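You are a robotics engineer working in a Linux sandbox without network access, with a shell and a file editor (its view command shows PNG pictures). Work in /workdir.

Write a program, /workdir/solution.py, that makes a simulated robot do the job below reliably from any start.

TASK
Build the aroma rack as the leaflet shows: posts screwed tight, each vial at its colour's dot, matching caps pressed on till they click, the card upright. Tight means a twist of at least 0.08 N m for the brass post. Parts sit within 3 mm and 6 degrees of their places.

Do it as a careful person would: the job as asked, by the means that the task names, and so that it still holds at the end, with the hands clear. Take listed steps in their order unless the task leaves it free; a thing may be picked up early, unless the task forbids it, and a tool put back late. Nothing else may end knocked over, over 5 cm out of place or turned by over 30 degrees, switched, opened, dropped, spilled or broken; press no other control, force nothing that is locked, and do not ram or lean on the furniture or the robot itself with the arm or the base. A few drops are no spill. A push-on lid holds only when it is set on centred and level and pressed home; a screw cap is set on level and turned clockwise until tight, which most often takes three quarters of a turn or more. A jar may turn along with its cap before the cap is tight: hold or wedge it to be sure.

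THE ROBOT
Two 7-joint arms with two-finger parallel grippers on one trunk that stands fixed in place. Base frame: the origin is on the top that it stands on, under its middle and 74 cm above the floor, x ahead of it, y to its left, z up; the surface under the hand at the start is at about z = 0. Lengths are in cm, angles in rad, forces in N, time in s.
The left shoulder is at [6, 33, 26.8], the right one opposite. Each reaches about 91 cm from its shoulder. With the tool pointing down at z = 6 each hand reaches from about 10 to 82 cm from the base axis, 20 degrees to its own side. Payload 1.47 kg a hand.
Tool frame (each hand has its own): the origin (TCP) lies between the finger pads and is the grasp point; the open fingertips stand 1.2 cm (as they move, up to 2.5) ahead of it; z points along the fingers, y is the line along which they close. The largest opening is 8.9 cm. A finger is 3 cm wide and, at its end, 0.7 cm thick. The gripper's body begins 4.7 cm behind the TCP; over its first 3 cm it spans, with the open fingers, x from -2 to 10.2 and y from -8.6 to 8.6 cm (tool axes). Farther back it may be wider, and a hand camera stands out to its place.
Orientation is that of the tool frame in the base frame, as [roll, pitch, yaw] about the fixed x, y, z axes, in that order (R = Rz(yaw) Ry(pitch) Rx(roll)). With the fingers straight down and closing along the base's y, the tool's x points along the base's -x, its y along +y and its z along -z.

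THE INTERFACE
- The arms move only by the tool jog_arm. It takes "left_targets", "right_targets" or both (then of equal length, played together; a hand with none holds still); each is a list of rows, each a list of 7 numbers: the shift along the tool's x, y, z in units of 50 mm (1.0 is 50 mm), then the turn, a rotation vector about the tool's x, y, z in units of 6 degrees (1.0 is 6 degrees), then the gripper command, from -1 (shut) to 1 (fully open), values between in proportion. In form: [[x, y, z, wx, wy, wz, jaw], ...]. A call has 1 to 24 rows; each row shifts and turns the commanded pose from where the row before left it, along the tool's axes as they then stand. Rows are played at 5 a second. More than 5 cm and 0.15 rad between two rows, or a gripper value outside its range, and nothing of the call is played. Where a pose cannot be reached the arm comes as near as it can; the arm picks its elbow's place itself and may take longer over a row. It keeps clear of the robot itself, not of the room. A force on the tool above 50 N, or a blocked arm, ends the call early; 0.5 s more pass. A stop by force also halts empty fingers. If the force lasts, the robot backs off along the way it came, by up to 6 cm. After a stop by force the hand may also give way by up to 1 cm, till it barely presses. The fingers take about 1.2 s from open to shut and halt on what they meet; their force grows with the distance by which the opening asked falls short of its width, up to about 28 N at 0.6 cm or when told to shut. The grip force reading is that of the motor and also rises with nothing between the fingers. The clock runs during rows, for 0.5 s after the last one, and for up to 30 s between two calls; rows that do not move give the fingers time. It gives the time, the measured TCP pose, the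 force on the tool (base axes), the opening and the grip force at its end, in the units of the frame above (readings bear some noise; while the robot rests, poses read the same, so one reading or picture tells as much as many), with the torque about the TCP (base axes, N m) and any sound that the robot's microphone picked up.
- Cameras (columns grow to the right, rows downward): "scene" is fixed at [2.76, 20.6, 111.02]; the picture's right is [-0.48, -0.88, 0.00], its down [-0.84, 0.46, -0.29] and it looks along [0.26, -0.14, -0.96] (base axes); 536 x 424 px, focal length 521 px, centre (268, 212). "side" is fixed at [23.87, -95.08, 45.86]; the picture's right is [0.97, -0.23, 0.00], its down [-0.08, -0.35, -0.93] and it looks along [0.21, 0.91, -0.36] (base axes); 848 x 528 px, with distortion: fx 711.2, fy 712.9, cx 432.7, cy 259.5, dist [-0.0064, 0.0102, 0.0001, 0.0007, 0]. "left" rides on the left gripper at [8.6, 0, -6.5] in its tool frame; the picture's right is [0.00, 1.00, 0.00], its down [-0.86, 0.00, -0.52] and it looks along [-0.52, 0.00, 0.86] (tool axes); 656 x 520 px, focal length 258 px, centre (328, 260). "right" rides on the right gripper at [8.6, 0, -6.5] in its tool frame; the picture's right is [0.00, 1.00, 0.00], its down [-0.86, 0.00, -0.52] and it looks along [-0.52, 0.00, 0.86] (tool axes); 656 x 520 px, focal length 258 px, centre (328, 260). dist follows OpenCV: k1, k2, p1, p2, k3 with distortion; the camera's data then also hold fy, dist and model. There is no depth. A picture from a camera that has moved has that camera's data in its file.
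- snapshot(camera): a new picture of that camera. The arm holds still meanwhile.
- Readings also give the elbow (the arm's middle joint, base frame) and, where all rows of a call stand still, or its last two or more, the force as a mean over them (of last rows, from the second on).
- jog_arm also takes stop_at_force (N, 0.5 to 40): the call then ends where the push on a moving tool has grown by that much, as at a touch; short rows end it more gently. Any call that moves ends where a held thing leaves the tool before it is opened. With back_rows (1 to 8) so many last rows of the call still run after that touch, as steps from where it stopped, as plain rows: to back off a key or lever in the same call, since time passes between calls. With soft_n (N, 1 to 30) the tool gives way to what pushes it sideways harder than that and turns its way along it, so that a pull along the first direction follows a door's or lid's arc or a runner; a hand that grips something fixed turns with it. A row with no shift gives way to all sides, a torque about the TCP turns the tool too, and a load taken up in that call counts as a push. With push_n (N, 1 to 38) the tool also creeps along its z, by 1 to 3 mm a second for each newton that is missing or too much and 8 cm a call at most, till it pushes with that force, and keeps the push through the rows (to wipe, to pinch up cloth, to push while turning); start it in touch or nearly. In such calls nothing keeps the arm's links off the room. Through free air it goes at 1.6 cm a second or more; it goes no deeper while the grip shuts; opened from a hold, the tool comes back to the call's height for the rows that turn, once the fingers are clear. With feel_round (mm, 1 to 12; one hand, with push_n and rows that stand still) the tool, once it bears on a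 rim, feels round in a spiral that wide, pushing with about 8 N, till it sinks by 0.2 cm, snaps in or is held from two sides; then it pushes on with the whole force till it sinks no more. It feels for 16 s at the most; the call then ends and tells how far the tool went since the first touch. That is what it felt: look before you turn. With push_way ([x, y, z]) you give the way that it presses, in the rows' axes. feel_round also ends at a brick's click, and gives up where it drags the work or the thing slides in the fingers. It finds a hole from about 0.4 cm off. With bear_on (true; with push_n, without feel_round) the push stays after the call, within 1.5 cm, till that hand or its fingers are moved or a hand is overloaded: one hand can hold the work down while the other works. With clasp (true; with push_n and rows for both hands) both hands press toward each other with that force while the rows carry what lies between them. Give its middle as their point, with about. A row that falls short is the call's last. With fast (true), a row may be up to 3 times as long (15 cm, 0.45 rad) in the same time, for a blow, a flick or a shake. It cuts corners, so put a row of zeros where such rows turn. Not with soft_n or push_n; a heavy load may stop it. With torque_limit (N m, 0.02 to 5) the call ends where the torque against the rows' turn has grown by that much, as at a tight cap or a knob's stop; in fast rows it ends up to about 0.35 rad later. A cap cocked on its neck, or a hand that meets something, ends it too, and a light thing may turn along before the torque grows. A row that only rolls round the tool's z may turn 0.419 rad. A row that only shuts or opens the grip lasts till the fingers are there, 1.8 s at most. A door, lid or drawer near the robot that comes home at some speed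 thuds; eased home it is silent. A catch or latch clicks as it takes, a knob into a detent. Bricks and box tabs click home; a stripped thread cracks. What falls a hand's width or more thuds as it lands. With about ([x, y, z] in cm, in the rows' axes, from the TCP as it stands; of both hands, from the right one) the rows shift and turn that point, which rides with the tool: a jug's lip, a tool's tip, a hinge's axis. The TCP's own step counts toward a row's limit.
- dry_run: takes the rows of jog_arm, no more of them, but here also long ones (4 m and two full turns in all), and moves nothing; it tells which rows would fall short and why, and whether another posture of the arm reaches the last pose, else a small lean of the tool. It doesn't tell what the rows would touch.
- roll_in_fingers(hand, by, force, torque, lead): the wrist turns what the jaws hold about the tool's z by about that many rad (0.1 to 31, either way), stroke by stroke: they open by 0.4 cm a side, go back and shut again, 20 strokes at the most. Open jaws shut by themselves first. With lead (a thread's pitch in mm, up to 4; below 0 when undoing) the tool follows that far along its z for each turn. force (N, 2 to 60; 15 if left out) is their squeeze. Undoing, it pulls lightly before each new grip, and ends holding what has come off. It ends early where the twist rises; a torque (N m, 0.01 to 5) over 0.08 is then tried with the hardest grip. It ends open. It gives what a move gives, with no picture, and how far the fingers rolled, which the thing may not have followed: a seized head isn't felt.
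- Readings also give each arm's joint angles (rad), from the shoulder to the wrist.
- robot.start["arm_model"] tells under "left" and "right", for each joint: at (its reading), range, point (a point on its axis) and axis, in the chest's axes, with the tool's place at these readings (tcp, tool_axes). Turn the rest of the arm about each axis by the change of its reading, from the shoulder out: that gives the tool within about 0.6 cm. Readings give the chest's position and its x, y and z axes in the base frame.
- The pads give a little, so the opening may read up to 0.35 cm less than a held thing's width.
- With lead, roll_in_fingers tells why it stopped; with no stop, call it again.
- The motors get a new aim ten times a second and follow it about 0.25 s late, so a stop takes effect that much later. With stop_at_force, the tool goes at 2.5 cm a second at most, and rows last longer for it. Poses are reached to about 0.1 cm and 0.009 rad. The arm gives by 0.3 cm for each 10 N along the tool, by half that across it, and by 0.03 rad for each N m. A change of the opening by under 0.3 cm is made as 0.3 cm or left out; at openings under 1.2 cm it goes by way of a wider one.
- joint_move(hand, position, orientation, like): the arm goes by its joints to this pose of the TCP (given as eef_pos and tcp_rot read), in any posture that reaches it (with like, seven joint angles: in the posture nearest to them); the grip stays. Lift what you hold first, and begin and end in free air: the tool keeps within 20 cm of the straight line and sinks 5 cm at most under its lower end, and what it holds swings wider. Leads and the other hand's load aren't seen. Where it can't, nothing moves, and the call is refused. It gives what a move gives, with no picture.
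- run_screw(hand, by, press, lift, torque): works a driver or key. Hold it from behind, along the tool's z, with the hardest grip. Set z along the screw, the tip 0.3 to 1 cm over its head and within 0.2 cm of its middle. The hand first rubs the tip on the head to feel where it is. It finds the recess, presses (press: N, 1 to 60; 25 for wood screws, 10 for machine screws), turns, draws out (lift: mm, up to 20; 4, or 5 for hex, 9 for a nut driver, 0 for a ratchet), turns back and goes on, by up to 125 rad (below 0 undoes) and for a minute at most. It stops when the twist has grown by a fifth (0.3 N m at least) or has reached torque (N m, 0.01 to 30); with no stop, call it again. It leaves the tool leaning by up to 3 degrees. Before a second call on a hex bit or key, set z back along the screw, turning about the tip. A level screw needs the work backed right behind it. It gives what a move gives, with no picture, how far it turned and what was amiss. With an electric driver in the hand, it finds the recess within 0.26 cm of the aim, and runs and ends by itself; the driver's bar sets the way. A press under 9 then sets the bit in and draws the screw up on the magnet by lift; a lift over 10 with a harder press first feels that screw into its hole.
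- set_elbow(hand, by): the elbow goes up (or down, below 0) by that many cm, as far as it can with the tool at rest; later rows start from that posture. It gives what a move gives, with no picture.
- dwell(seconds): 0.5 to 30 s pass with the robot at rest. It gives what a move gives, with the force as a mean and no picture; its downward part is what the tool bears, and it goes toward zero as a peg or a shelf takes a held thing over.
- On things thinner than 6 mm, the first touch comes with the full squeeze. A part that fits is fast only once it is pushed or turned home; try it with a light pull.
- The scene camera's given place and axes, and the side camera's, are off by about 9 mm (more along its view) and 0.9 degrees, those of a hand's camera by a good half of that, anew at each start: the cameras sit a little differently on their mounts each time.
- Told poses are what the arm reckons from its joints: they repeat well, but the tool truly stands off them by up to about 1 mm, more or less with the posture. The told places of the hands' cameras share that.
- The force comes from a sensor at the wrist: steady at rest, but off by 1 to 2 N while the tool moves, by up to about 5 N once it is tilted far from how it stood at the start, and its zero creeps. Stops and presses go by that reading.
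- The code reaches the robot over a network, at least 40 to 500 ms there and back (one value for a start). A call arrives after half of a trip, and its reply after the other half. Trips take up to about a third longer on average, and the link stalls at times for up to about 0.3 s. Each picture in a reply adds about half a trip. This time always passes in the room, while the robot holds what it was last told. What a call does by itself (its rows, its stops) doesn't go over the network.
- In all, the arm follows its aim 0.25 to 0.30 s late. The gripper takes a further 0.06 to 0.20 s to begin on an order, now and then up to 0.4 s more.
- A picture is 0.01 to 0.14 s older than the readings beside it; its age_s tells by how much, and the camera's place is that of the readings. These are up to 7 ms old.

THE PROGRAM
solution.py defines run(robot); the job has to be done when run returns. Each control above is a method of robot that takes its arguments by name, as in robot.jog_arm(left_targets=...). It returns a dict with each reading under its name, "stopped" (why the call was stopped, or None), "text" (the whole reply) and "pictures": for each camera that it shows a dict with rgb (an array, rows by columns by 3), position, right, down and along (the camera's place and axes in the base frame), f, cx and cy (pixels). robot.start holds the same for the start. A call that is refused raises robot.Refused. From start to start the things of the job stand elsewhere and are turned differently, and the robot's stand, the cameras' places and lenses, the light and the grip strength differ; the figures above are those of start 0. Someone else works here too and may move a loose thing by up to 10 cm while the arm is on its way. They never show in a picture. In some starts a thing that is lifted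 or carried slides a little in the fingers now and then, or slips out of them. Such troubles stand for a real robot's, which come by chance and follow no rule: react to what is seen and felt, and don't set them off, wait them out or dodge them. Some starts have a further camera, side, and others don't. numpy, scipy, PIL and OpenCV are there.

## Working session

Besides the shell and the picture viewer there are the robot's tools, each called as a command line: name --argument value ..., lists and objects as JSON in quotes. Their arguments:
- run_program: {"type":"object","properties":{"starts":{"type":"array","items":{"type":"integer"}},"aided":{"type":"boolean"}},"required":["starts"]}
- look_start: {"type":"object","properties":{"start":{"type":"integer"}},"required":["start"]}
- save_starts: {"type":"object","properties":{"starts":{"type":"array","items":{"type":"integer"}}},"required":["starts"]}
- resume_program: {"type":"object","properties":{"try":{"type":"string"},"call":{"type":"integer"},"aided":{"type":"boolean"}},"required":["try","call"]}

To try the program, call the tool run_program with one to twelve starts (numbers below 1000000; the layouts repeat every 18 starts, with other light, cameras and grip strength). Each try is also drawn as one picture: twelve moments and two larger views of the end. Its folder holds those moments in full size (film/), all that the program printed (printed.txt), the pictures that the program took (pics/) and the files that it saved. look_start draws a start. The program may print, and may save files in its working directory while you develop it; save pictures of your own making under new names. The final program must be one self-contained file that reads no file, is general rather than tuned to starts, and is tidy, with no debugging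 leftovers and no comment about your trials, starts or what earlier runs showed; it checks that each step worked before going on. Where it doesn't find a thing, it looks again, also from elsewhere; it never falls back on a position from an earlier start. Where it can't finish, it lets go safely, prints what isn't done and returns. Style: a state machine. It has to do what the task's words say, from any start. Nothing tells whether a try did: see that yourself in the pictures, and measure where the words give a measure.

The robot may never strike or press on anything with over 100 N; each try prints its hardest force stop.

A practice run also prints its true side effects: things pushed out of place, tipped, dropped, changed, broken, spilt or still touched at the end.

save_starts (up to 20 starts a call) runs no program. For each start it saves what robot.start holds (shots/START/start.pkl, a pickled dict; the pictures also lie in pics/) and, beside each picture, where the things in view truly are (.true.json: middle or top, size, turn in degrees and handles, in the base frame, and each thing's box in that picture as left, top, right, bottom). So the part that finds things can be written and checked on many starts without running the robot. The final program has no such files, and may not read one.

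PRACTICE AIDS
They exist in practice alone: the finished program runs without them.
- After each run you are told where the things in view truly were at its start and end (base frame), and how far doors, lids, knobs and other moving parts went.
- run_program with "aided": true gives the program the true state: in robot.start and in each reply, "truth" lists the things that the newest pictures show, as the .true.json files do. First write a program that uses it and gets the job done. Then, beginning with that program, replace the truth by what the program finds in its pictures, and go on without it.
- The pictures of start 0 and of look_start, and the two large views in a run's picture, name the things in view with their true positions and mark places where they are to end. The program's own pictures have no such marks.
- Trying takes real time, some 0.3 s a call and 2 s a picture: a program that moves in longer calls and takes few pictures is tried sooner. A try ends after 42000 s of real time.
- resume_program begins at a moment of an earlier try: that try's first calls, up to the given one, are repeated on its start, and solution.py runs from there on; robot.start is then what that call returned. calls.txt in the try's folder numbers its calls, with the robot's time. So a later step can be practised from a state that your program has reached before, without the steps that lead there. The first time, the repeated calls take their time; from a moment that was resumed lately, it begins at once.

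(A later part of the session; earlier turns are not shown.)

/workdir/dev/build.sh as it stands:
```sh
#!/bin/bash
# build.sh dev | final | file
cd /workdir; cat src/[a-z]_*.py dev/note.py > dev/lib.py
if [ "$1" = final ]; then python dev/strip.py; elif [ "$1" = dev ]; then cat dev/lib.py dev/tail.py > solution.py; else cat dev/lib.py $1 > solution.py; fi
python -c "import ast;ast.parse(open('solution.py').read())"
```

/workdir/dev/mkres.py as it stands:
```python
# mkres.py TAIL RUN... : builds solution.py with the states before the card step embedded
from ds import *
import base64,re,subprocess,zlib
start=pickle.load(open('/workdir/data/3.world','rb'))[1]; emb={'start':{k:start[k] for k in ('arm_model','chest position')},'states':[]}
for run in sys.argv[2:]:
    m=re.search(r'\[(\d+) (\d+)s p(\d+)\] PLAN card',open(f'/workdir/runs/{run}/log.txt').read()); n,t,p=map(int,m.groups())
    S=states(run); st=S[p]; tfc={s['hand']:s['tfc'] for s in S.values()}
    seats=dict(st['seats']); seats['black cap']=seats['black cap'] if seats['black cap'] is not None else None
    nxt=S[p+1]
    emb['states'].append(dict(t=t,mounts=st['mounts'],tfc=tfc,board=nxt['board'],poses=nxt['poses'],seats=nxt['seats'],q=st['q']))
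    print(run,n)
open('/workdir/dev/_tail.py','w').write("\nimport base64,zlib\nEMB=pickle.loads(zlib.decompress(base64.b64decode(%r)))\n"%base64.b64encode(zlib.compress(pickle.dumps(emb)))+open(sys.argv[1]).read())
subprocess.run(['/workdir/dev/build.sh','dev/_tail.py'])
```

```bash
cd /workdir; cat src/i_grip.py src/j_hands.py src/k_fit.py
```

```text
# ---------------------------------------------------------------------------------------------
# Choosing grips
# ---------------------------------------------------------------------------------------------

WIDTHS = {"base": BASE[1], "rail": RAIL[1], "card": CARD[1], "post": 2 * POST_RADIUS, "vial": 2 * VIAL_RADIUS,
          "cap": 2 * CAP_RADIUS}
PAD_HALF, PAD_LENGTH = 1.5, 3.0

Grip = namedtuple("Grip", "cost tool width opening")
Way = namedtuple("Way", "cost frame tool rise posture")
Carry = namedtuple("Carry", "cost hand grip pick place")


def with_plays(cost, tips, rotation, width):
    """A grip with the fingertips' middle at tips: approached wide open, and barely open for tight places."""
    tool = pose(tips - rotation[:, 2] * reach_of_tips(width), rotation)
    return [Grip(cost + extra, tool, width, min(OPEN, width + 2 * play)) for play, extra in ((0.8, 0.0), (0.3, 0.9))]


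def end_grips(kind, lowest, pitches, short=0.0):
    """Grips from above the upper end of a round part, down to that height and so far short of its axis."""
    grips = []
    for pitch in pitches:
        rotation, lean = tool_down(0, pitch * DEG), abs(math.sin(pitch * DEG))
        tips = EZ * (lowest + PAD_HALF * lean) + EX * np.sign(rotation[0, 2]) * (1.3 * lean - short)
        grips += with_plays(abs(pitch) / 20 + 2 * short, tips, rotation, WIDTHS[kind])
    return grips


def side_grips(kind, heights, pitches, best_pitch):
    """Grips across a round part, centred at the heights, no deeper than they can be while it lies."""
    grips, axis = [], np.outer(np.arange(-4, 4, 0.05), EZ)
    for (rank, height), pitch, less in itertools.product(enumerate(heights), pitches, (0.0, 0.22)):
        for rotation in (tool_down(0, pitch * DEG), tool_down(0, -pitch * DEG)):
            depth = min(1.0, WIDTHS[kind] / 2 - 0.16) - less - PAD_HALF * abs(math.cos(pitch * DEG))
            tips = EX * np.sign(rotation[0, 2]) * depth
            local = (axis - tips) @ rotation
            held = axis[(np.abs(local[:, 0]) < PAD_HALF) & (local[:, 2] < 0) & (local[:, 2] > -PAD_LENGTH)]
            cost = 0.3 * rank + abs(pitch - best_pitch) / 25 + 5 * less
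            grips += with_plays(cost, tips + height * EZ - held.mean(0), rotation, WIDTHS[kind])
    return grips


def tipping_grips(frame):
    """Grips on a cap, upright in the frame, whose fingertips clear the ground both as it stands and as it lies."""
    grips = []
    for rank, pitch in enumerate(symmetric(60, 66, 53, 46)):
        rotation, angle = tool_down(0, pitch * DEG), abs(pitch * DEG)
        beyond = np.sign(rotation[0, 2]) * (CAP_RADIUS - 0.22 - PAD_HALF * math.cos(angle))
        tips = beyond, 0, 0.22 + PAD_HALF * math.sin(angle)
        grips += with_plays(0.5 + 0.15 * rank, apply(frame, tips), frame[:3, :3] @ rotation, WIDTHS["cap"])
    return grips


def lengthwise_grips(kind):
    """Grips on both ends of a round part that lies; they serve where its sides cannot be reached."""
    grips = []
    for (shift, depth, cost), sense in itertools.product(((0, 0.6, 1.5), (1.0, 0.45, 2), (-1.0, 0.45, 2)), (1, -1)):
        rotation = np.column_stack([sense * EY, sense * EZ, EX])
        grips += with_plays(cost, np.array([depth, shift, HEIGHTS[kind] / 2]), rotation, HEIGHTS[kind])
    return grips if HEIGHTS[kind] < OPEN - 1 else []


def flat_grips(kind, lowest, offsets, pitches, extra=0.0):
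    """Grips from above across the width of the base, the rail or the card."""
    grips = []
    for (rank, x), pitch, yaw in itertools.product(enumerate(offsets), pitches, (0, math.pi)):
        tips = np.array([x, 0, lowest + PAD_HALF * abs(math.sin(pitch * DEG))])
        grips += with_plays(extra + abs(pitch) / 20 + 0.3 * rank, tips, tool_down(yaw, pitch * DEG), WIDTHS[kind])
    return grips


def edge_grips(pitches):
    """Grips on the side edges of a card that lies with its y up; they lean so as to serve once it is upright too."""
    grips = []
    for (rank, pitch), height, sense in itertools.product(enumerate(pitches), (6.5, 4.5), (1, -1)):
        forward = -EY * math.cos(pitch * DEG) - EZ * math.sin(pitch * DEG)
        tips = height * EZ + (PAD_HALF * math.sin(pitch * DEG) - 0.04) * EY
        rotation = np.column_stack([np.cross(sense * EX, forward), sense * EX, forward])
        grips += with_plays(0.4 * rank + 0.1 * (6.5 - height), tips, rotation, CARD[0])
    return grips


def symmetries(kind, angles=range(0, 360, 15)):
    angles = angles if kind in PAINTED else (0, 180) if kind == "rail" else (0,)
    return np.array([flat_pose(0, 0, 0, angle * DEG) for angle in angles])


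def spun_level(frame):
    """The pose of a round part that lies, turned about its axis so that its y is level."""
    across = unit(np.cross(EZ, frame[:3, 2]))
    return pose(frame[:3, 3], np.column_stack([np.cross(across, frame[:3, 2]), across, frame[:3, 2]]))


BASE_OFFSETS = (1, 3, -1, 5, -3, 7, -5)
# Grips with which a part goes into its seat, and for round parts those to stand it up or lay it down.
SEAT_GRIPS = {
    "base": flat_grips("base", 0.4, BASE_OFFSETS, symmetric(0, 15, 30))
    + flat_grips("base", 1.12, BASE_OFFSETS, symmetric(0, 15), 1.5),
    "rail": flat_grips("rail", 0.16, symmetric(0, 2.2, 4.4, 6.6), (0,)),
    "card": flat_grips("card", 5.5, (0,), symmetric(0, 15, 30)),
    "post": end_grips("post", 1.7, (0,)),
    "vial": end_grips("vial", 7.0, symmetric(0, 15, 30)),
    "cap": end_grips("cap", 0.25, (0,))}
STAND_GRIPS = {
    "post": end_grips("post", 1.7, symmetric(0, 15, 30, 45)) + side_grips("post", (3.2, 2.4), (65, 50, 78), 65),
    "vial": end_grips("vial", 6.0, symmetric(0, 15, 30, 45))
    + side_grips("vial", (6.0, 7.0, 5.0, 7.8), (65, 50, 78), 65),
    "cap": end_grips("cap", 0.25, symmetric(0, 15, 30, 45, 60)) + tipping_grips(np.eye(4))
    + end_grips("cap", 0.2, symmetric(2, 12, 22, 32), 0.9)}
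LAY_HEIGHTS = {"post": (2.2, 3.3, 1.0), "vial": (4.6, 3.6, 5.6, 2.6, 6.6, 1.6, 7.6), "cap": (0.85,)}
LAY_GRIPS = {kind: side_grips(kind, heights, (90, 75, 105, 60, 120, 45, 135), 90) + lengthwise_grips(kind)
             for kind, heights in LAY_HEIGHTS.items()}
LAY_GRIPS["cap"] += tipping_grips(pose(CAP_HEIGHT * EZ, turn(EY * math.pi)))
EDGE_GRIPS = edge_grips((30, 18, 45))
DETOUR = 2.5


class GripPlanner:
    """Finds a hand and a grip with which a part can be both taken and set where it has to go."""

    def __init__(self, planner):
        self.planner, self.world = planner, planner.world
        self.avoid, self.failures = [], Counter()

    def shun(self, part, carry, way):
        """Makes a way that has failed, and the hand that tried it, dearer for later plans."""
        self.avoid.append(way.tool)
        self.failures[part, carry.hand] += 1

    def rise(self, part, frame):
        """How far over this pose the hand, with the part or without, is clear of the things around."""
        middle = middle_of(part, frame)
        around = {"base": 22, "rail": 17}.get(part.kind, 9)
        tops = [solid.frame[2, 3] + solid.extent[2] for solid in self.world.things([part])
                if solid.distance(np.array([*middle[:2], solid.frame[2, 3]])) < around]
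        return max([6.0] + [top + 2.8 - min(frame[2, 3], middle[2]) for top in tops])

    def squeeze(self, part, tools, grip, least=0.14):
        """What it costs that the hand comes near things on its way down to the tools; inf if too near."""
        costs = 5 * np.abs(tools[:, 2, 1])
        costs[(np.abs(tools[:, 2, 1]) > 0.4) | (tools[:, 2, 2] > -0.15)] = np.inf
        for failed in self.avoid:
            costs += 1.5 * (np.abs(tools - failed)[:, :3].max(1) < (0.3, 0.3, 0.3, 0.6)).all(1)
        for width, heights in ((grip.width, (0,)), (grip.opening, (0,)), (grip.opening, (0, 1, 2.2, 3.5, 5, 7))):
            todo = np.flatnonzero(costs < np.inf)
            if len(todo):
                line = np.stack([shifted(tools[todo], height * EZ) for height in heights], 1)
                ground, others = (gaps.min(1) for gaps in self.planner.hand_gaps(line, width, [part]))
                fits = (ground > least - 0.06) & (others > least)
                costs[todo] += np.where(fits, 2 * np.maximum(0, 0.7 - others) ** 2, np.inf)
        return costs

    def open_ways(self, part, places, grip, facing=None):
        """The ways down to the places, given as (cost, pose), on which the hand has room."""
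        ways = []
        for cost, frame in places:
            if part.kind in PAINTED and is_lying(frame):
                frames = spun_level(frame) @ symmetries(part.kind, np.add.outer((0, 180), (0, 7, -7, 15, -15)).ravel())
            else:
                frames = frame @ symmetries(part.kind)
            tools, rise = frames @ grip.tool, self.rise(part, frame)
            costs = cost + self.squeeze(part, tools, grip)
            if facing is not None:
                costs += 0.1 * np.clip(((tools[:, :3, 3] - facing) * tools[:, :3, 0])[:, :2].sum(1), 0, 12)
            ways += [Way(*way, rise, None) for way in zip(costs, frames, tools) if way[0] < np.inf]
        return sorted(ways, key=lambda way: way.cost)[:60]

    def best_way(self, hand, ways, opening):
        lines = np.array([[shifted(way.tool, share * way.rise * EZ) for share in (1, 0.5, 0)] for way in ways])
        postures, costs = self.planner.postures(hand, lines, opening)
        costs += [way.cost for way in ways]
        best = int(np.argmin(costs))
        return ways[best]._replace(cost=costs[best], posture=postures[best])

    def carry(self, part, goals, grips, facing=None):
        """The cheapest carry of the part to one of the goals, given as (cost, pose); None if there is none."""
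        best = None
        for grip in sorted(grips, key=lambda grip: grip.cost):
            if best is not None and best.cost < grip.cost + 0.6:
                break
            picks = self.open_ways(part, [(0.0, part.pose)], grip)
            places = self.open_ways(part, goals, grip, facing) if picks else []
            for hand in HANDS if places else ():
                pick = self.best_way(hand, picks, grip.opening)
                if pick.cost < np.inf:
                    place = self.best_way(hand, places, grip.opening)
                    cost = grip.cost + pick.cost + place.cost + 0.5 * self.failures[part, hand]
                    if cost < (np.inf if best is None else best.cost):
                        best = Carry(cost, hand, grip, pick, place)
        return best

    def room_for(self, part, frames, margin):
        """The gap, up to the margin, that the part would have to other things at each of the poses."""
        return clearance(self.world.things([part]) + self.world.frame + self.world.room(),
                         place_spheres(frames, COVERS[part.kind]), margin)

    def stands(self, part, near, count=3):
        """Free places on the board, as (cost, pose), to stand a round part on; close to the point is cheap."""
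        world = self.world
        frames = world.board @ np.array([flat_pose(x, y, BOARD_TOP)
                                         for x in range(-12, 13, 2) for y in range(-34, 35, 2)])
        points = frames[:, :3, 3]
        costs = 0.01 * np.linalg.norm(points - near, axis=1) + 0.4 * (6 - self.room_for(part, frames, 6.0))
        costs += 0.03 * np.abs(points[:, 0] - 35) + 0.02 * np.maximum(0, np.abs(points[:, 1]) - 20)
        chosen = []
        for index in np.argsort(costs):
            if len(chosen) < count and all(length(points[index] - points[other]) > 7 for other in chosen):
                chosen.append(index)
        return [(costs[index] - costs.min(), frames[index]) for index in chosen]

    def couches(self, part, near):
        """Free places, as (cost, pose), to lay a round part down on."""
        radius, half = PAINTED[part.kind][0], HEIGHTS[part.kind] / 2
        return [(cost, axis_pose(frame[:3, 3] + radius * EZ - half * level(yaw), level(yaw)))
                for cost, frame in self.stands(part, near, 2) for yaw in np.arange(0, 360, 45) * DEG]

    def bed_costs(self, frames):
        """How ill each pose suits the base: it has to lie wholly on the board, clear of things and in easy reach."""
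        corners = place_spheres(frames, sphere_grid((-19, 19), (-3.9, 3.9), (0,), 0))[..., :3]
        gaps, rows = self.room_for(self.world.base, frames, 4.0), frames @ (ROW_X, 0, 0, 1)
        swept = place_spheres(frames, sphere_grid((ROW_X - PIN_HOLE_X, ROW_X + PIN_HOLE_X), (ROW_Y,), (9.5,), 5.5))
        gaps = np.minimum(gaps, 4 * clearance(self.world.things([self.world.base]) + self.world.frame, swept, 1.0))
        costs = 0.5 * (4 - gaps) + 0.12 * np.abs(rows[:, 0] - 30) + 0.03 * np.abs(rows[:, 1]) + np.abs(frames[:, 0, 0])
        return np.where(self.world.on_board(corners, 0.3).all(1) & (gaps > 0.8), costs, np.inf)

    def beds(self, count=6):
        """The best places for the base, as (cost, pose)."""
        world = self.world
        yaw = math.copysign(math.pi / 2, heading((inverse(world.board) @ world.base.pose)[:3, 0]))
        frames = world.board @ np.array([flat_pose(x, y, BOARD_TOP, yaw + skew * DEG) for x in range(-11, 11)
                                         for y in range(-12, 13, 2) for skew in symmetric(0, 10, 20)])
        costs = self.bed_costs(frames)
        return [(costs[index], frames[index]) for index in np.argsort(costs)[:count] if costs[index] < np.inf]

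    def base_carry(self):
        """A carry that puts the base flat on the board in easy reach; None if it lies well enough."""
        base, beds = self.world.base, self.beds()
        here = self.bed_costs(base.pose[None])[0] if tilt(base.pose) < 0.7 * DEG else np.inf
        if not beds or here < beds[0][0] + 1.0:
            return None
        carry = self.carry(base, beds, SEAT_GRIPS["base"])
        if carry is None and here == np.inf:
            raise Hopeless("the base cannot be gripped")
        return carry

    def next_carry(self, part, seats):
        """The next carry on the part's way to a seat: that seat, or None for a place in between, and the carry."""
        base, kind, options = self.world.base.pose, part.kind, []
        if kind == "card" and is_lying(part.pose):
            seats, grips = [seats[0], seats[0] @ flat_pose(0, 0, 0, math.pi)], EDGE_GRIPS
        else:
            grips = SEAT_GRIPS[kind] if part.pose[2, 2] > 0.7 else []
        for seat in seats:
            carry = self.carry(part, [(0.0, base @ seat)], grips, apply(base, (ROW_X, 0, 0)))
            options += [(carry.cost, seat, carry)] if carry else []
        detour = DETOUR if options else 0.0
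        if kind in PAINTED:
            near = (part.pose[:3, 3] + apply(base, seats[0][:3, 3])) / 2
            for goals, grips in ((self.stands, STAND_GRIPS), (self.couches, LAY_GRIPS)):
                if all(option[0] > detour + 0.5 for option in options):
                    carry = self.carry(part, goals(part, near), grips[kind])
                    options += [(carry.cost + detour, None, carry)] if carry else []
< truncated lines 266-415 >
...[hand], self.score = (part, inverse(body.tool(hand)) @ self.origin), 0.0
        self.check_load(SHUT_DOUBT)
        body.go(hand, shifted(body.aim[hand], 2.5 * EZ), speed=4, settle=0)
        body.back_off(hand)
        self.check_load()

    def feel_load(self):
        if self.body.opening(self.hand) < self.width - min(0.4, self.width / 2):
            self.part.last, self.part.pose = middle_of(self.part, self.held_pose()), None
            self.body.load[self.hand] = None
            raise Lost(self.part, "has slipped out of the fingers")

    def check_load(self, doubt=HELD_DOUBT):
        """Makes sure that the part is still held, and finds how it sits in the fingers; gives the view."""
        self.feel_load()
        part, in_hand = self.body.load[self.hand]
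        view, hiders = self.eyes.snap(self.hand), self.world.things([part])
        across = view.tool[:3, 1]
        along = unit(np.cross(EZ, across))
        pinch = pose(apply(view.tool, 1.5 * EZ), np.column_stack([along, across, np.cross(along, across)]))

        def fitted(slide, swing, leeway):
            start = pinch @ pose(slide * EZ, turn(swing * EY)) @ inverse(pinch) @ view.tool @ in_hand
            frame = fit(OUTLINES[part.kind], start, [view], leeway, NEAR, pinch, hiders)
            return merit(part, frame, [view], hiders), frame

        score, frame = fitted(0, 0, doubt)
        if score < min(0.55, self.score - 0.1) and part.kind != "card":
            slides = SLIDES if part.kind in PAINTED else SLIDES + SWINGS
            best = max((fitted(*slide, SLID_DOUBT) for slide in slides), key=lambda option: option[0])
            score, frame = best if best[0] > score + 0.18 else (score, frame)
        found = inverse(view.tool) @ frame
        note("in hand", score, found[:3, 3] - in_hand[:3, 3],
             turn_vector(found[:3, :3] @ in_hand[:3, :3].T) / DEG, self.body.opening(self.hand), part=part, frame=frame)
        self.body.load[self.hand], part.pose, self.score = (part, found), frame, score
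        return view

    def bring(self, way):
        """Carries the part to the top of the way down and gives a view from there."""
        body, hand = self.body, self.hand
        body.reach(hand, shifted(way.tool, way.rise * EZ), way.posture)
        body.rest()
        body.retreat[hand] = body.aim[hand]
        return self.check_load()

    def lower(self, frame, entry, home):
        """Lowers the part from over a rim that is entry above the pose until it bears less than home above it."""
        body, hand = self.body, self.hand
        across = unit(body.tool(hand)[:3, 1] * (1, 1, 0))
        for x, y in FEELERS if entry else FEELERS[:1]:
            goal = shifted(self.tool_for(frame), x * np.cross(EZ, across) + y * across)
            if body.move(hand, shifted(goal, (entry + 0.5) * EZ), speed=3, stop_at_force=TOUCH):
                body.move(hand, shifted(goal, -0.6 * EZ), speed=1.5, stop_at_force=TOUCH)
            self.feel_load()
            note("lowered", (x, y), body.tool(hand)[:3, 3] - goal[:3, 3], body.force(hand), sound(body))
            if self.height_over(frame) > home:
                self.check_load()
            if self.height_over(frame) < home:
                return
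            body.go(hand, shifted(body.aim[hand], max(0.3, entry + 0.6 - self.height_over(frame)) * EZ), speed=3)
        raise Trouble(f"the {self.part.name} does not go down to its place")

    def gauge(self, frame):
        """Feels how far down the part hangs by setting it on flat ground, where it has the given pose."""
        body, hand = self.body, self.hand
        above = shifted(self.tool_for(frame), self.height_over(frame) * EZ)
        if body.move(hand, above, shifted(self.tool_for(frame), -1.0 * EZ), stop_at_force=TOUCH):
            self.feel_load()
            raise Trouble(f"the {self.part.name} does not touch down")
        note("gauged", self.height_over(frame), sound(body))
        body.load[hand] = self.part, inverse(body.tool(hand)) @ shifted(self.held_pose(), -self.height_over(frame) * EZ)

    def release(self, frame):
        self.body.set_jaw(self.hand, self.carry.grip.opening)
        self.body.load[self.hand] = None
        self.body.take_aim(self.hand)
        self.world.place(self.part, frame)

    def set_down(self, way, frame, entry=0.0):
        """Carries the held part to a free place, lowers it until it bears and lets go."""
        hand, part = self.hand, self.part
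        self.eyes.review([self.bring(way)], [part])
        self.lower(frame, entry, 0.8)
        self.release(frame)
        self.body.back_off(hand)
        if not self.eyes.confirm(part, [self.eyes.snap(hand)]):
            raise Lost(part, "did not stay where it was set")

    def put_back(self):
        """Sets the held part down where it was taken from."""
        self.feel_load()
        entry = 0.0 if is_lying(self.origin) else HOLDER_DEPTHS.get(self.part.kind, 0.0)
        self.set_down(self.carry.pick, self.origin, entry)

    def put_aside(self):
        """Lowers the held part where the hand is until it bears on something, and lets go."""
        body, hand = self.body, self.hand
        if body.retreat[hand] is None:
            body.retreat[hand] = body.aim[hand]
        body.move(hand, shifted(body.aim[hand], -self.held_pose()[2, 3] * EZ), stop_at_force=TOUCH)
        self.release(self.held_pose())
        self.part.doubted = True

    def push(self, part, stroke):
        """Slides the part along with the shut fingertips; it has to be looked at afresh afterward."""
        body, hand, way = self.body, stroke.hand, stroke.pick
        self.part, self.carry, self.hand = part, stroke, hand
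        body.reach(hand, shifted(way.tool, way.rise * EZ), way.posture, 0.0)
        if not self.eyes.confirm(part, [self.eyes.snap(hand)], SURE / 2) or gap(part.pose, way.frame)[0] > 0.6:
            raise Lost(part, "is not at its place")
        body.retreat[hand] = body.aim[hand]
        if not body.move(hand, way.tool, stop_at_force=TOUCH):
            raise Lost(part, "could not be reached")
        body.move(hand, stroke.place.tool, speed=2, stop_at_force=TOUCH)
        share = gap(body.tool(hand), way.tool)[0] / gap(stroke.place.tool, way.tool)[0]
        note("pushed", share, sound(body))
        part.pose, part.doubted = between(way.frame, stroke.place.frame, share), True
        body.go(hand, between(body.aim[hand], way.tool, 0.1), speed=4)
        body.back_off(hand)

    def withdraw(self):
        """Opens an empty hand that is down among the things and lifts it clear."""
        if self.hand is not None and self.body.retreat[self.hand] is not None:
            self.body.set_jaw(self.hand, self.carry.grip.opening)
            self.body.back_off(self.hand)


# ---------------------------------------------------------------------------------------------
# Fitting parts to the rack
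# ---------------------------------------------------------------------------------------------

# How far above its seat a part first meets the rack, and how far above it may come to rest.
ENTRY = {"post": STUD_HEIGHT, "rail": POST_LENGTH - POST_SHOULDER, "vial": POCKET_DEPTH + POST_SHOULDER + RAIL[2],
         "cap": 1.3, "card": HOLDER[2]}
HOME = {"post": 0.62, "rail": 0.25, "vial": 0.3, "cap": 0.45, "card": 0.3}
ON_POINT, UPRIGHT = 0.96, 1.4 * DEG
TIGHT, THREAD, PRESSES = 0.12, 1.0, (24, 33, 40)


class Fitter:
    """Lowers a held part into its seat on the rack and fastens it there."""

    def __init__(self, hands):
        self.hands, self.body, self.eyes, self.world = hands, hands.body, hands.eyes, hands.world

    def sight(self, seat, view):
        """Where the view shows the seat to be; a cap's seat goes with its vial, which has some play."""
        world, eyes, part = self.world, self.eyes, self.hands.part
        least = 0.3 if part is world.rail else 0.12
        if eyes.in_view(world.base, [view]) > least and not eyes.confirm(world.base, [view], SURE / 2):
            raise Lost(world.base, "is not at its place")
        frame = world.base.pose @ seat
        if part.kind == "cap":
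            score, vial = eyes.refit(world.vials[COLOURS.index(part.colour)], [view])
            aside = (apply(vial, STOPPER[1] * EZ) - frame[:3, 3]) * (1, 1, 0)
            note("vial top", score, aside, part=world.vials[COLOURS.index(part.colour)], frame=vial)
            frame = shifted(frame, aside) if score > SURE and length(aside) < 0.35 else frame
        return self.hands.matched(frame, self.hands.carry.place.frame)

    def peer(self):
        """A view of the base past the held rail, which hides it from straight above."""
        hand, across = self.hands.hand, self.world.base.pose[:3, 1]
        self.body.move(hand, shifted(self.body.aim[hand], math.copysign(8.0, across[0]) * across), stop_at_force=TOUCH)
        return self.hands.check_load()

    def insert(self, seat):
        """Lowers the held part into the seat, having looked where that is from afar and from close by."""
        hands, kind = self.hands, self.hands.part.kind
        view = hands.bring(hands.carry.place)
        frame = self.sight(seat, self.peer() if kind == "rail" else view)
        over = ENTRY[kind] + (2.0 if kind == "cap" else 0.9)
        if kind == "card":
            hands.gauge(self.world.base.pose @ shifted(seat, -2.0 * EY))
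            self.body.go(hands.hand, shifted(self.body.aim[hands.hand], over * EZ), speed=4)
        self.body.go(hands.hand, shifted(hands.tool_for(frame), over * EZ), stop_at_force=TOUCH)
        frame = self.sight(seat, hands.check_load())
        if kind == "post":
            hands.lower(frame, ENTRY[kind], ON_POINT)
            if self.coax(frame):
                return
            self.body.go(hands.hand, shifted(self.body.aim[hands.hand], 0.9 * EZ), speed=3, stop_at_force=TOUCH)
            frame = self.sight(seat, hands.check_load())
        hands.lower(frame, ENTRY[kind], HOME[kind])

    def coax(self, frame):
        """Works a post that has caught on the point of its stud down onto it; tells whether it went."""
        body, hands, hand = self.body, self.hands, self.hands.hand
        rolls = [0.08] * 5 + [-0.08] * 10 + [0.08] * 5
        wiggle = [body.row(hand, np.eye(4), flat_pose(0, 0, 0, roll)) for roll in rolls], dict(push_n=7, soft_n=2)
        spiral = body.still_rows(hand, 4), dict(push_n=9, feel_round=2)
        for rows, options in (wiggle, spiral, wiggle, spiral):
            if hands.height_over(frame) < HOME["post"]:
                break
            body.call("jog_arm", **{hand + "_targets": rows}, **options)
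            body.take_aim(hand)
            hands.feel_load()
            note("coax", list(options), hands.height_over(frame), body.force(hand), sound(body))
        return hands.height_over(frame) < HOME["post"]

    def screw(self, seat):
        """Turns the post down its stud; tells whether it came to bear the torque."""
        body, hand = self.body, self.hands.hand
        wrist, tight = body.posture(hand)[6], False
        self.world.place(self.hands.part, self.world.base.pose @ seat)
        body.load[hand] = None
        for _ in range(4):
            reply = body.call("roll_in_fingers", hand=hand, by=20.0, force=15, torque=TIGHT, lead=THREAD)
            note("roll", sound(body), self.body.tool(hand)[:3, 3] - body.aim[hand][:3, 3])
            tight = "torque" in (reply["stopped"] or "")
            if tight:
                break
        body.take_aim(hand)
        self.hands.release(self.world.base.pose @ seat)
        back = (wrist - body.posture(hand)[6]) * body.planner.arms[hand].wrist_sense
        body.go(hand, *[body.aim[hand] @ flat_pose(0, 0, 0, back * step / 4) for step in (1, 2, 3, 4)])
        return tight

    def press(self, seat):
        """Lets go of the cap on its vial and presses it with the shut fingertips; tells whether it clicked."""
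        body, hands, hand = self.body, self.hands, self.hands.hand
        cap = hands.held_pose() if hands.is_holding else hands.part.pose
        hands.release(cap)
        top = pose(apply(cap, (CAP_HEIGHT + reach_of_tips(0.0)) * EZ), body.aim[hand][:3, :3])
        body.go(hand, shifted(body.aim[hand], (CAP_HEIGHT + 0.6) * EZ), speed=4, settle=0)
        body.set_jaw(hand, 0.0)
        body.go(hand, shifted(top, 0.5 * EZ), speed=4)
        for force in PRESSES:
            if self.has_clicked():
                break
            body.move(hand, shifted(top, -1.8 * EZ), speed=1.0, stop_at_force=force)
            note("press", force, body.tool(hand)[:3, 3] - top[:3, 3], body.force(hand), sound(body))
        return self.has_clicked()

    def has_clicked(self):
        return any(word in sound for sound in self.body.heard for word in ("snap", "click"))

    def steady(self, seat):
        """Lets go of the card in its slot and rights it between the barely open fingers while it leans."""
        body, hands, hand = self.body, self.hands, self.hands.hand
        frame = hands.matched(self.world.base.pose @ seat, hands.carry.place.frame)
        if not hands.is_holding:
            body.go(hand, frame @ hands.carry.grip.tool, speed=2, stop_at_force=TOUCH)
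        hands.release(frame)
        for attempt in range(9):
            body.rest()
            lean = self.lean(seat, [self.eyes.snap(hand)])
            if abs(lean) < UPRIGHT:
                return
            if attempt:
                body.go(hand, shifted(body.aim[hand], math.copysign(0.06, lean) * frame[:3, 1]), speed=1)
            body.set_jaw(hand, CARD[1] + 0.06)
            note("guided", body.opening(hand))
            body.rest(1.0)
            body.set_jaw(hand, hands.carry.grip.opening)

    def lean(self, seat, views):
        """By what angle about its lower edge the card leans in the slot."""
        card, frame = self.world.card, self.world.base.pose @ seat
        hiders, doubt = self.world.things([card]), np.array([0.15, 0.03, 0.02, 0.05, 0.003, 0.01])
        fits = [fit(OUTLINES["card"], frame @ pose(rotation=turn(EX * angle * DEG)), views, doubt, NEAR, frame, hiders)
                for angle in symmetric(0, 2.5, 5)]
        best = max(fits, key=lambda found: merit(card, found, views, hiders))
        note("lean", turn_vector(frame[:3, :3].T @ best[:3, :3])[0] / DEG, merit(card, best, views, hiders), part=card, frame=best)
        return turn_vector(frame[:3, :3].T @ best[:3, :3])[0]

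    def measure(self, part, seat, views):
        """Fits a part that should be in its seat, free to stand higher: how well that holds, and its pose."""
        frame, hiders = self.world.base.pose @ seat, self.world.things([part])
        outline, doubt = OUTLINES[part.kind], doubt_of(0.03, 0.2, 0.004, 0.003)
        fits = [fit(outline, shifted(frame, rise * EZ), views, doubt, hiders=hiders) for rise in (0.0, 0.5, 1.0)]
        merits = [merit(part, found, views, hiders) - 0.08 * (found[2, 3] - frame[2, 3]) for found in fits]
        return max(merits), fits[int(np.argmax(merits))]
```

```bash
cd /workdir; cat runs/031_start396/log.txt | cut -c1-260
```

```text
[4 1076s p1] confirm card 0.74 [-0.04 -0.03 -0.  ] | err [-0.01  0.03  0.01] tilt 0 est 0.3
[7 1081s p2] confirm card 0.67 [ 0.04 -0.02 -0.  ] | err [0.03 0.01 0.01] tilt 0 est 0.3
[12 1090s p2] DROP lift 3.6 [ 43.13 -20.    15.87] [{'name': 'key card', 'centre': [42.9, -20.1, 5.4], 'size': [7.0, 0.3, 9.0], 'yaw': -91.0, 'tilt': 1, 'foot_top_z': [0.9, 9.9]}] 
[19 1100s p4] PLAN card seat right 1.29 0.00 0.38 6.00 
[22 1104s p5] confirm card 0.59 [-0.12 -0.01  0.01] | err [0.05 0.06 0.02] tilt 1 est 0.3
[25 1110s p6] confirm card 0.56 [0.01 0.   0.  ] | err [0.06 0.07 0.02] tilt 1 est 0.4
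[27 1112s p6] grip 0.25 24.90 [ 1.28 -0.6   0.25] 
[28 1112s p7] in hand 0.68 [-0.01  0.1   0.  ] [-0.23 -0.03  0.17] 0.25 | err [0.02 0.08 0.03] tilt 1 est 0.6 true in hand [-0.   -0.01  3.45]
[31 1116s p8] in hand 0.65 [-0.  0. -0.] [-0.01 -0.    0.07] 0.25 | err [ 0.01  0.03 -0.02] tilt 0 est 0.5 true in hand [ 0.06 -0.    3.44]
[34 1122s p9] in hand 0.75 [ 0.   -0.01  0.  ] [ 0.05  0.02 -0.05] 0.25 | err [-0.02 -0.04  0.01] tilt 1 est 0.6 true in hand [-0.01 -0.01  3.48]
[34 1122s p9] confirm base 0.76 [-0.07 -0.02 -0.  ] | err [ 0.02 -0.01 -0.6 ] tilt 0 est 0.4
[35 1129s p9] gauged 0.05 right joints allow a turn about the tool's z of: [0.698, -6.283] 
[38 1132s p10] in hand 0.76 [ 0.   -0.   -0.03] [ 0.    0.03 -0.02] 0.25 | err [-0.01  0.03 -0.09] tilt 0 est 0.3 true in hand [ 0.05 -0.    3.4 ]
[38 1132s p10] confirm base 0.47 [-0.04 -0.01 -0.  ] | err [-0.02 -0.02 -0.6 ] tilt 0 est 0.4
[40 1136s p10] lowered (np.float64(0.0), np.float64(0.0)) [-0.06  0.02  0.  ] [ 0.1 -0.5  1.5] right joints allow a turn about the tool's z of: [0.698, -6.283] 
[43 1138s p11] lean -5.23 0.62 | err [ 0.01  0.05 -0.02] tilt 5 est 4.8
[44 1140s p11] guided 0.40 
[48 1144s p12] lean -0.15 0.64 | err [ 0.02 -0.04 -0.  ] tilt 0 est 0.2
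[50 1147s p13] confirm base 0.77 [ 0.02  0.03 -0.  ] | err [ 0.01  0.01 -0.6 ] tilt 0 est 0.4
[50 1147s p13] verify 0.77 [ 0.03 -0.   -0.03] | err [ 0.03 -0.01 -0.03] tilt 0 est 0.3
[50 1147s p13] lean -0.15 0.80 | err [ 0.02 -0.1  -0.  ] tilt 0 est 0.3
[56 1154s p15] confirm base 0.69 [-0.06  0.01 -0.  ] | err [-0.05  0.02 -0.6 ] tilt 0 est 0.4
[56 1154s p15] inspect rail 0.61 0.70 [ 0.12 -0.04  0.05] | err [ 0.09 -0.01  0.  ] tilt 0 est 0.7
[56 1154s p15] inspect red cap 0.98 0.86 [0.05 0.04 0.05] | err [-0.01 -0.02  0.07] tilt 0 est 0.5
[56 1154s p15] inspect yellow cap 0.99 0.73 [0.05 0.04 0.06] | err [ 0.02 -0.02  0.07] tilt 0 est 0.5
[56 1154s p15] inspect green cap 0.99 0.77 [ 0.05 -0.03  0.02] | err [0.05 0.01 0.03] tilt 0 est 0.4
[56 1154s p15] inspect purple cap 0.99 0.76 [ 0.04 -0.04  0.05] | err [ 0.07 -0.01  0.05] tilt 0 est 0.4
[56 1154s p15] inspect black cap 0.99 0.75 [ 0.   -0.02 -0.02] | err [-0.04  0.01 -0.01] tilt 0 est 0.4
[56 1154s p15] inspect card 0.59 0.64 [-0.   -0.   -0.12] | err [ 0.    0.01 -0.13] tilt 0 est 0.3
[58 1159s p15] END 
```

View /workdir/runs/031_start396/film.png

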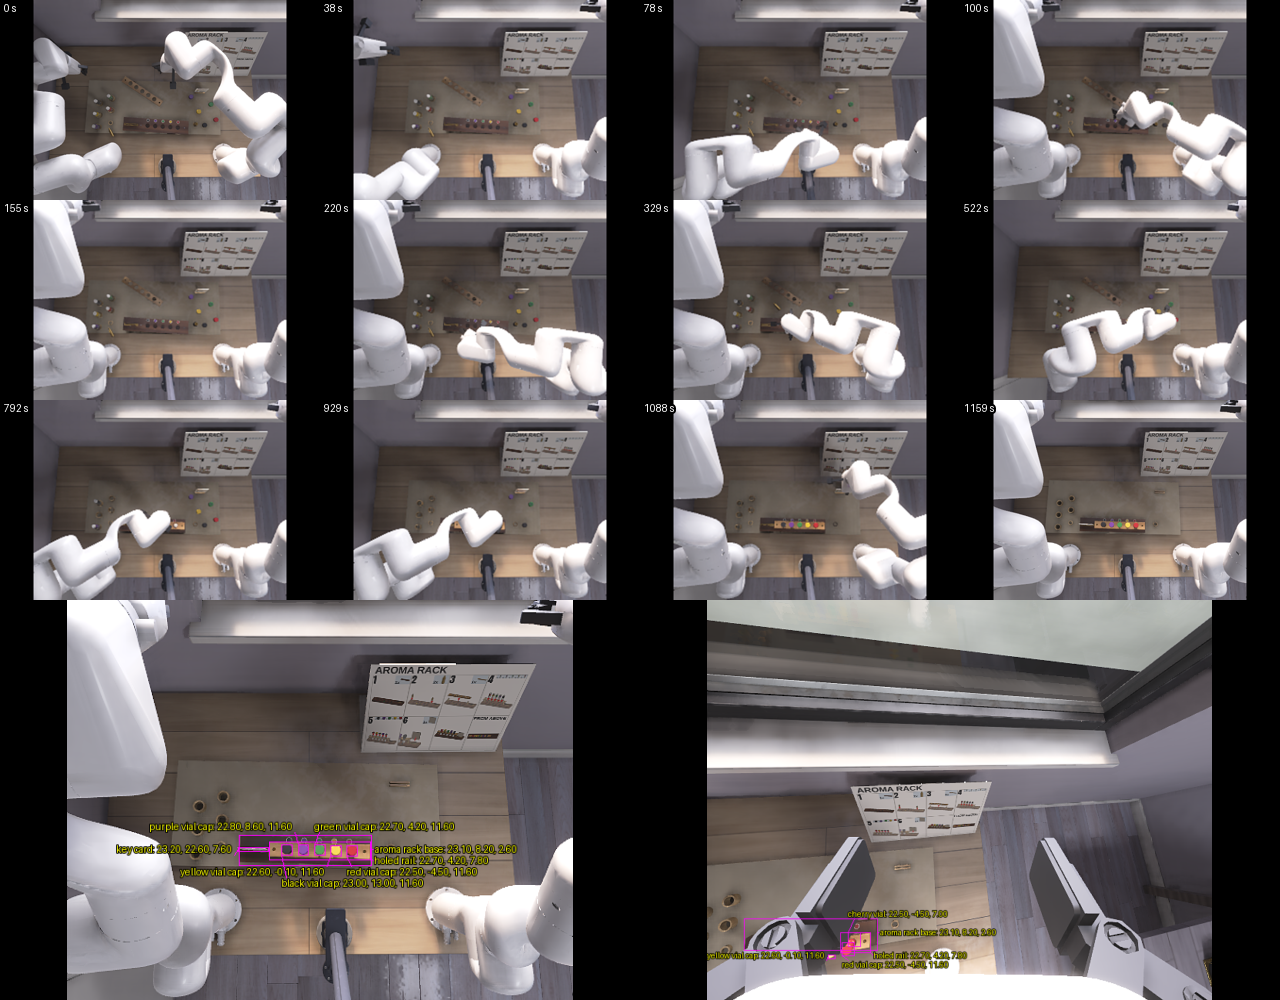

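```bash
cd /workdir/dev; (echo "SEED, MODE = 1, 'move'"; cat p11.py) > _p.py; python mkres.py _p.py 030_start396 030_start399 030_start403 030_start411
```

```text
030_start396 540
030_start399 504
030_start403 584
030_start411 468
```

resume_program --try "030_start396" --call 540 --aided true

```text
start 396: the program ran to its end; ended at 1248 s after 119 calls; force stops 0; side effects: none; picture: runs/032_start396/film.png
truly, at the start (base frame, cm): aroma rack base middle [22.7, 6.3, 2.6], turned 86.0 degrees; holed rail middle [43.6, 14.7, 1.4], turned 56.0 degrees; cherry vial middle [32.0, 32.9, 5.8], turned -91.0 degrees; lemon vial middle [29.1, 39.9, 5.8], turned -91.0 degrees; mint vial middle [39.0, 32.8, 5.8], turned -91.0 degrees; violet vial middle [22.1, 40.1, 5.8], turned -91.0 degrees; pepper vial middle [36.1, 39.8, 5.8], turned -91.0 degrees; key card middle [43.0, -20.3, 5.4], turned -91.0 degrees; brass post middle [19.1, 32.6, 1.7], turned 119.0 degrees; brass post middle [23.6, -17.0, 3.7], turned -91.0 degrees; red vial cap middle [26.2, -29.2, 1.8], turned 84.0 degrees; yellow vial cap middle [31.1, -19.2, 1.8], turned 133.0 degrees; green vial cap middle [35.4, -26.7, 1.8], turned -6.0 degrees; purple vial cap middle [40.0, -14.9, 1.8], turned 88.0 degrees; black vial cap middle [23.0, -22.3, 1.8], turned 154.0 degrees; beige work board middle [34.0, 7.9, 1.6], turned -91.0 degrees
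truly, at the end (base frame, cm): aroma rack base middle [23.1, 8.2, 2.6], turned 88.0 degrees; holed rail middle [22.7, 4.2, 7.8], turned -92.0 degrees; cherry vial middle [22.5, -4.5, 7.0], turned 86.0 degrees; lemon vial middle [22.6, -0.1, 7.0], turned 90.0 degrees; mint vial middle [22.7, 4.2, 7.0], turned -122.0 degrees; violet vial middle [22.8, 8.6, 7.0], turned 161.0 degrees; pepper vial middle [23.0, 13.0, 7.0], turned 56.0 degrees; key card middle [23.2, 22.5, 7.6], turned 88.0 degrees; brass post middle [22.3, -8.3, 5.9], turned 42.0 degrees; brass post middle [23.0, 16.9, 5.9], turned -146.0 degrees; red vial cap middle [22.5, -4.5, 11.6], turned 127.0 degrees; yellow vial cap middle [22.6, -0.1, 11.6], turned -93.0 degrees; green vial cap middle [22.7, 4.2, 11.6], turned -157.0 degrees; purple vial cap middle [22.8, 8.6, 11.6], turned 12.0 degrees; black vial cap middle [23.0, 13.0, 11.6], turned 33.0 degrees
The aroma rack is built.
```

```bash
cd /workdir; cat runs/032_start396/log.txt | cut -c1-260
```

```text
[4 1076s p1] confirm card 0.66 [-0.01 -0.06 -0.  ] | err [ 0.02 -0.    0.01] tilt 0 est 0.3
[7 1081s p2] confirm card 0.67 [ 0.02 -0.01 -0.  ] | err [ 0.04 -0.01  0.01] tilt 0 est 0.3
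[13 1094s p2] DROP move 0.5 z 21 [30.88  6.11 23.01] [{'name': 'key card', 'centre': [36.6, 5.4, 1.0], 'size': [7.0, 0.3, 9.0], 'yaw': -51.0, 'tilt': 90, 'foot_top_z': [0.9, 1.2]}] 
[40 1137s p11] PLAN card seat right 1.44 0.00 0.28 6.00 
[43 1146s p12] confirm card 0.86 [-0.06 -0.02 -0.04] | err [-0.01 -0.04 -0.01] tilt 90 est 90.2
[46 1151s p13] confirm card 0.84 [-0.01  0.    0.  ] | err [-0.02 -0.04 -0.  ] tilt 90 est 90.2
[48 1154s p13] grip 6.98 27.30 [ 0.28 -2.59  2.87] 
[49 1154s p14] in hand 0.75 [-0.02  0.08 -0.  ] [-0.15 -0.1   0.22] 6.98 | err [-0.11 -0.03  0.01] tilt 90 est 90.3 true in hand [-1.45 -0.01  3.5 ]
[52 1157s p15] in hand 0.73 [0.   0.   0.01] [-0.01  0.01  0.02] 6.98 | err [-0.07 -0.04 -0.03] tilt 90 est 90.4 true in hand [-1.47 -0.05  3.47]
[56 1164s p16] in hand 0.78 [-0.05 -0.    0.04] [0.02 0.05 0.02] 6.98 | err [-0.14  0.01 -0.17] tilt 1 est 0.1 true in hand [-1.44 -0.08  3.41]
[56 1164s p16] confirm base 0.53 [ 0.   -0.11  0.  ] | err [-0.04 -0.04 -0.59] tilt 0 est 0.4
[57 1171s p16] gauged -0.09 right joints allow a turn about the tool's z of: [5.411, -0.873] 
[60 1174s p17] in hand 0.80 [-0.09 -0.    0.03] [-0.   -0.17  0.02] 6.98 | err [-0.06  0.05 -0.1 ] tilt 1 est 0.1 true in hand [-1.45 -0.08  3.49]
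[60 1174s p17] confirm base 0.26 [0.13 0.03 0.  ] | err [ 0.09 -0.01 -0.59] tilt 0 est 0.4
[62 1178s p17] lowered (np.float64(0.0), np.float64(0.0)) [ 0.09 -0.02 -0.11] [-0.1 -1.4  1.9] right joints allow a turn about the tool's z of: [5.411, -0.873] 
[65 1182s p18] confirm base 0.71 [-0.1  -0.01  0.  ] | err [-0.02 -0.02 -0.59] tilt 0 est 0.4
[65 1182s p18] verify 0.22 [ 0.05 -0.01 -0.  ] | err [-0.31  0.05 -0.01] tilt 5 est 0.6
[65 1182s p18] lean -4.63 0.82 | err [-0.06  0.02 -0.02] tilt 5 est 5.0
[65 1182s p18] TROUBLE verify the card leans in its slot 
[71 1190s p20] confirm card 0.31 [ 0.17 -0.01  0.  ] | err [-0.23  0.07 -0.  ] tilt 5 est 0.4
[71 1190s p20] REVISIT card 
[74 1194s p21] confirm card 0.49 [-0.2  -0.09  0.01] | err [-0.3   0.01  0.01] tilt 5 est 1.9
[77 1201s p22] confirm card 0.42 [-0.04 -0.01  0.  ] | err [-0.29 -0.01  0.02] tilt 5 est 2.1
[82 1206s p23] lean 4.72 0.61 | err [-0.03 -0.01 -0.02] tilt 5 est 5.1
[83 1208s p23] guided 0.29 
[87 1212s p24] lean -2.27 0.66 | err [ 0.04  0.03 -0.01] tilt 2 est 1.9
[89 1215s p24] guided 0.40 
[93 1219s p25] lean -5.01 0.74 | err [-0.07  0.05 -0.02] tilt 5 est 4.6
[95 1222s p25] guided 0.40 
[99 1226s p26] lean 4.83 0.66 | err [-0.01  0.04 -0.03] tilt 5 est 5.2
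[101 1229s p26] guided 0.36 
[105 1233s p27] lean -0.17 0.63 | err [ 0.04 -0.07 -0.01] tilt 0 est 0.2
[107 1236s p28] confirm base 0.78 [-0.02  0.04  0.  ] | err [-0.02  0.01 -0.59] tilt 0 est 0.4
[107 1236s p28] verify 0.80 [-0.02  0.    0.08] | err [-0.01  0.1   0.08] tilt 0 est 0.2
[107 1236s p28] lean -0.36 0.79 | err [ 0.    0.08 -0.  ] tilt 0 est 0.1
[113 1242s p30] confirm base 0.76 [0.   0.02 0.  ] | err [-0.01  0.03 -0.59] tilt 0 est 0.4
[113 1242s p30] inspect rail 0.62 0.74 [ 0.03 -0.02  0.11] | err [0.04 0.02 0.07] tilt 0 est 0.4
[113 1242s p30] inspect red cap 0.99 0.81 [0.01 0.04 0.01] | err [-0.   -0.01  0.03] tilt 0 est 0.5
[113 1242s p30] inspect yellow cap 0.99 0.72 [0.03 0.06 0.06] | err [0.04 0.   0.08] tilt 0 est 0.5
[113 1242s p30] inspect green cap 0.99 0.79 [ 0.03 -0.02  0.02] | err [0.07 0.03 0.04] tilt 0 est 0.4
[113 1242s p30] inspect purple cap 0.99 0.77 [ 0.   -0.03  0.01] | err [0.07 0.01 0.03] tilt 0 est 0.4
[113 1242s p30] inspect black cap 0.98 0.84 [-0.03 -0.    0.02] | err [-0.04  0.04  0.03] tilt 0 est 0.4
[113 1242s p30] inspect card 0.37 0.72 [-0.03 -0.02  0.56] | err [-0.01  0.07  0.56] tilt 0 est 0.4
[115 1248s p30] END 
```

resume_program --try "030_start399" --call 504 --aided true

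```text
start 399: the program crashed; ended at 1093 s after 6 calls; force stops 0; side effects: none; picture: runs/033_start399/film.png
truly, at the start (base frame, cm): aroma rack base middle [20.4, 2.2, 2.6], turned -90.0 degrees; holed rail middle [33.0, -1.2, 1.4], turned 85.0 degrees; cherry vial middle [28.2, 27.2, 5.8], turned -90.0 degrees; lemon vial middle [25.2, 34.2, 5.8], turned -90.0 degrees; mint vial middle [35.2, 27.2, 5.8], turned -90.0 degrees; violet vial middle [18.2, 34.2, 5.8], turned -90.0 degrees; pepper vial middle [32.2, 34.2, 5.8], turned -90.0 degrees; key card middle [40.2, -25.8, 5.4], turned -90.0 degrees; brass post middle [12.8, 24.7, 1.1], turned -145.0 degrees; brass post middle [21.3, -19.5, 1.7], turned 150.0 degrees; red vial cap middle [25.2, -29.8, 1.8], turned -90.0 degrees; yellow vial cap middle [26.1, -21.6, 1.8], turned -93.0 degrees; green vial cap middle [30.4, -33.8, 1.8], turned 11.0 degrees; purple vial cap middle [32.6, -26.1, 1.8], turned -67.0 degrees; black vial cap middle [18.2, -29.8, 1.8], turned -90.0 degrees; beige work board middle [30.7, 2.2, 1.6], turned -90.0 degrees
truly, at the end (base frame, cm): aroma rack base middle [22.8, 4.1, 2.6], turned -90.0 degrees; holed rail middle [23.2, 8.0, 7.8], turned -90.0 degrees; cherry vial middle [23.2, 16.8, 7.0], turned 14.0 degrees; lemon vial middle [23.2, 12.5, 7.0], turned 78.0 degrees; mint vial middle [23.2, 8.0, 7.0], turned 105.0 degrees; violet vial middle [23.1, 3.7, 7.0], turned 4.0 degrees; pepper vial middle [23.1, -0.7, 7.0], turned 90.0 degrees; key card middle [40.2, -25.8, 5.4], turned -90.0 degrees; brass post middle [23.1, 20.7, 5.9], turned 83.0 degrees; brass post middle [23.1, -4.5, 5.9], turned -174.0 degrees; red vial cap middle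 [23.2, 16.8, 11.6], turned -150.0 degrees; yellow vial cap middle [23.2, 12.5, 11.6], turned 42.0 degrees; green vial cap middle [23.2, 8.0, 11.6], turned 40.0 degrees; purple vial cap middle [23.1, 3.7, 11.6], turned 161.0 degrees; black vial cap middle [23.1, -0.7, 11.6], turned 115.0 degrees; aroma rack leaflet middle [57.7, -38.0, 13.3], turned -90.0 degrees
Traceback (most recent call last):
  File "solution.py", line 2723, in run
    hands.approach(part, carry); hand = carry.hand
    ~~~~~~~~~~~~~~^^^^^^^^^^^^^
  File "solution.py", line 2120, in approach
    raise Lost(part, "is not at its place")
<run_path>.Lost: the card is not at its place
```

resume_program --try "030_start403" --call 584 --aided true

```text
start 403: the program ran to its end; ended at 1903 s after 367 calls; force stops 0; side effects: aroma cherry on the floor; picture: runs/034_start403/film.png
truly, at the start (base frame, cm): aroma rack base middle [15.6, -6.8, 2.3], turned -102.0 degrees; holed rail middle [49.8, -5.2, 1.4], turned -121.0 degrees; cherry vial middle [33.2, 12.2, 5.8], turned -90.0 degrees; lemon vial middle [30.2, 19.2, 5.8], turned -90.0 degrees; mint vial middle [40.2, 12.2, 5.8], turned -90.0 degrees; violet vial middle [23.2, 19.2, 5.8], turned -90.0 degrees; pepper vial middle [37.2, 19.2, 5.8], turned -90.0 degrees; key card middle [45.2, -40.8, 5.4], turned -90.0 degrees; brass post middle [26.4, 9.0, 1.7], turned -71.0 degrees; brass post middle [17.5, -31.1, 0.8], turned -81.0 degrees; red vial cap middle [30.2, -44.8, 1.8], turned -90.0 degrees; yellow vial cap middle [34.8, -35.0, 1.8], turned 51.0 degrees; green vial cap middle [37.1, -43.0, 1.8], turned 73.0 degrees; purple vial cap middle [39.7, -37.8, 1.8], turned -90.0 degrees; black vial cap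 middle [9.0, -43.2, 0.9], turned 92.0 degrees; aroma rack leaflet middle [62.6, -51.8, 13.3], turned -90.0 degrees
truly, at the end (base frame, cm): aroma rack base middle [31.7, -9.2, 2.6], turned -101.0 degrees; holed rail middle [31.9, -7.4, 4.2], turned -102.0 degrees; cherry vial middle [-55.6, 12.1, -72.8], turned 64.0 degrees; lemon vial middle [10.3, -26.8, 1.2], turned 62.0 degrees; mint vial middle [6.0, -5.5, 1.2], turned -4.0 degrees; violet vial middle [22.2, -12.1, 2.1], turned -75.0 degrees; pepper vial middle [2.4, -19.5, 1.2], turned -171.0 degrees; key card middle [28.9, -24.7, 8.6], turned 77.0 degrees; brass post middle [35.2, 7.0, 5.9], turned -164.0 degrees; brass post middle [33.6, -19.7, 3.9], turned -153.0 degrees; red vial cap middle [26.2, 2.5, 1.8], turned 54.0 degrees; yellow vial cap middle [26.6, -1.0, 2.2], turned -83.0 degrees; green vial cap middle [20.9, 8.3, 2.2], turned 170.0 degrees; purple vial cap middle [17.6, -13.2, 2.1], turned -75.0 degrees; black vial cap middle [14.3, -50.4, 1.3], turned -166.0 degrees
Not done (the rail cannot be gripped): rail.
```

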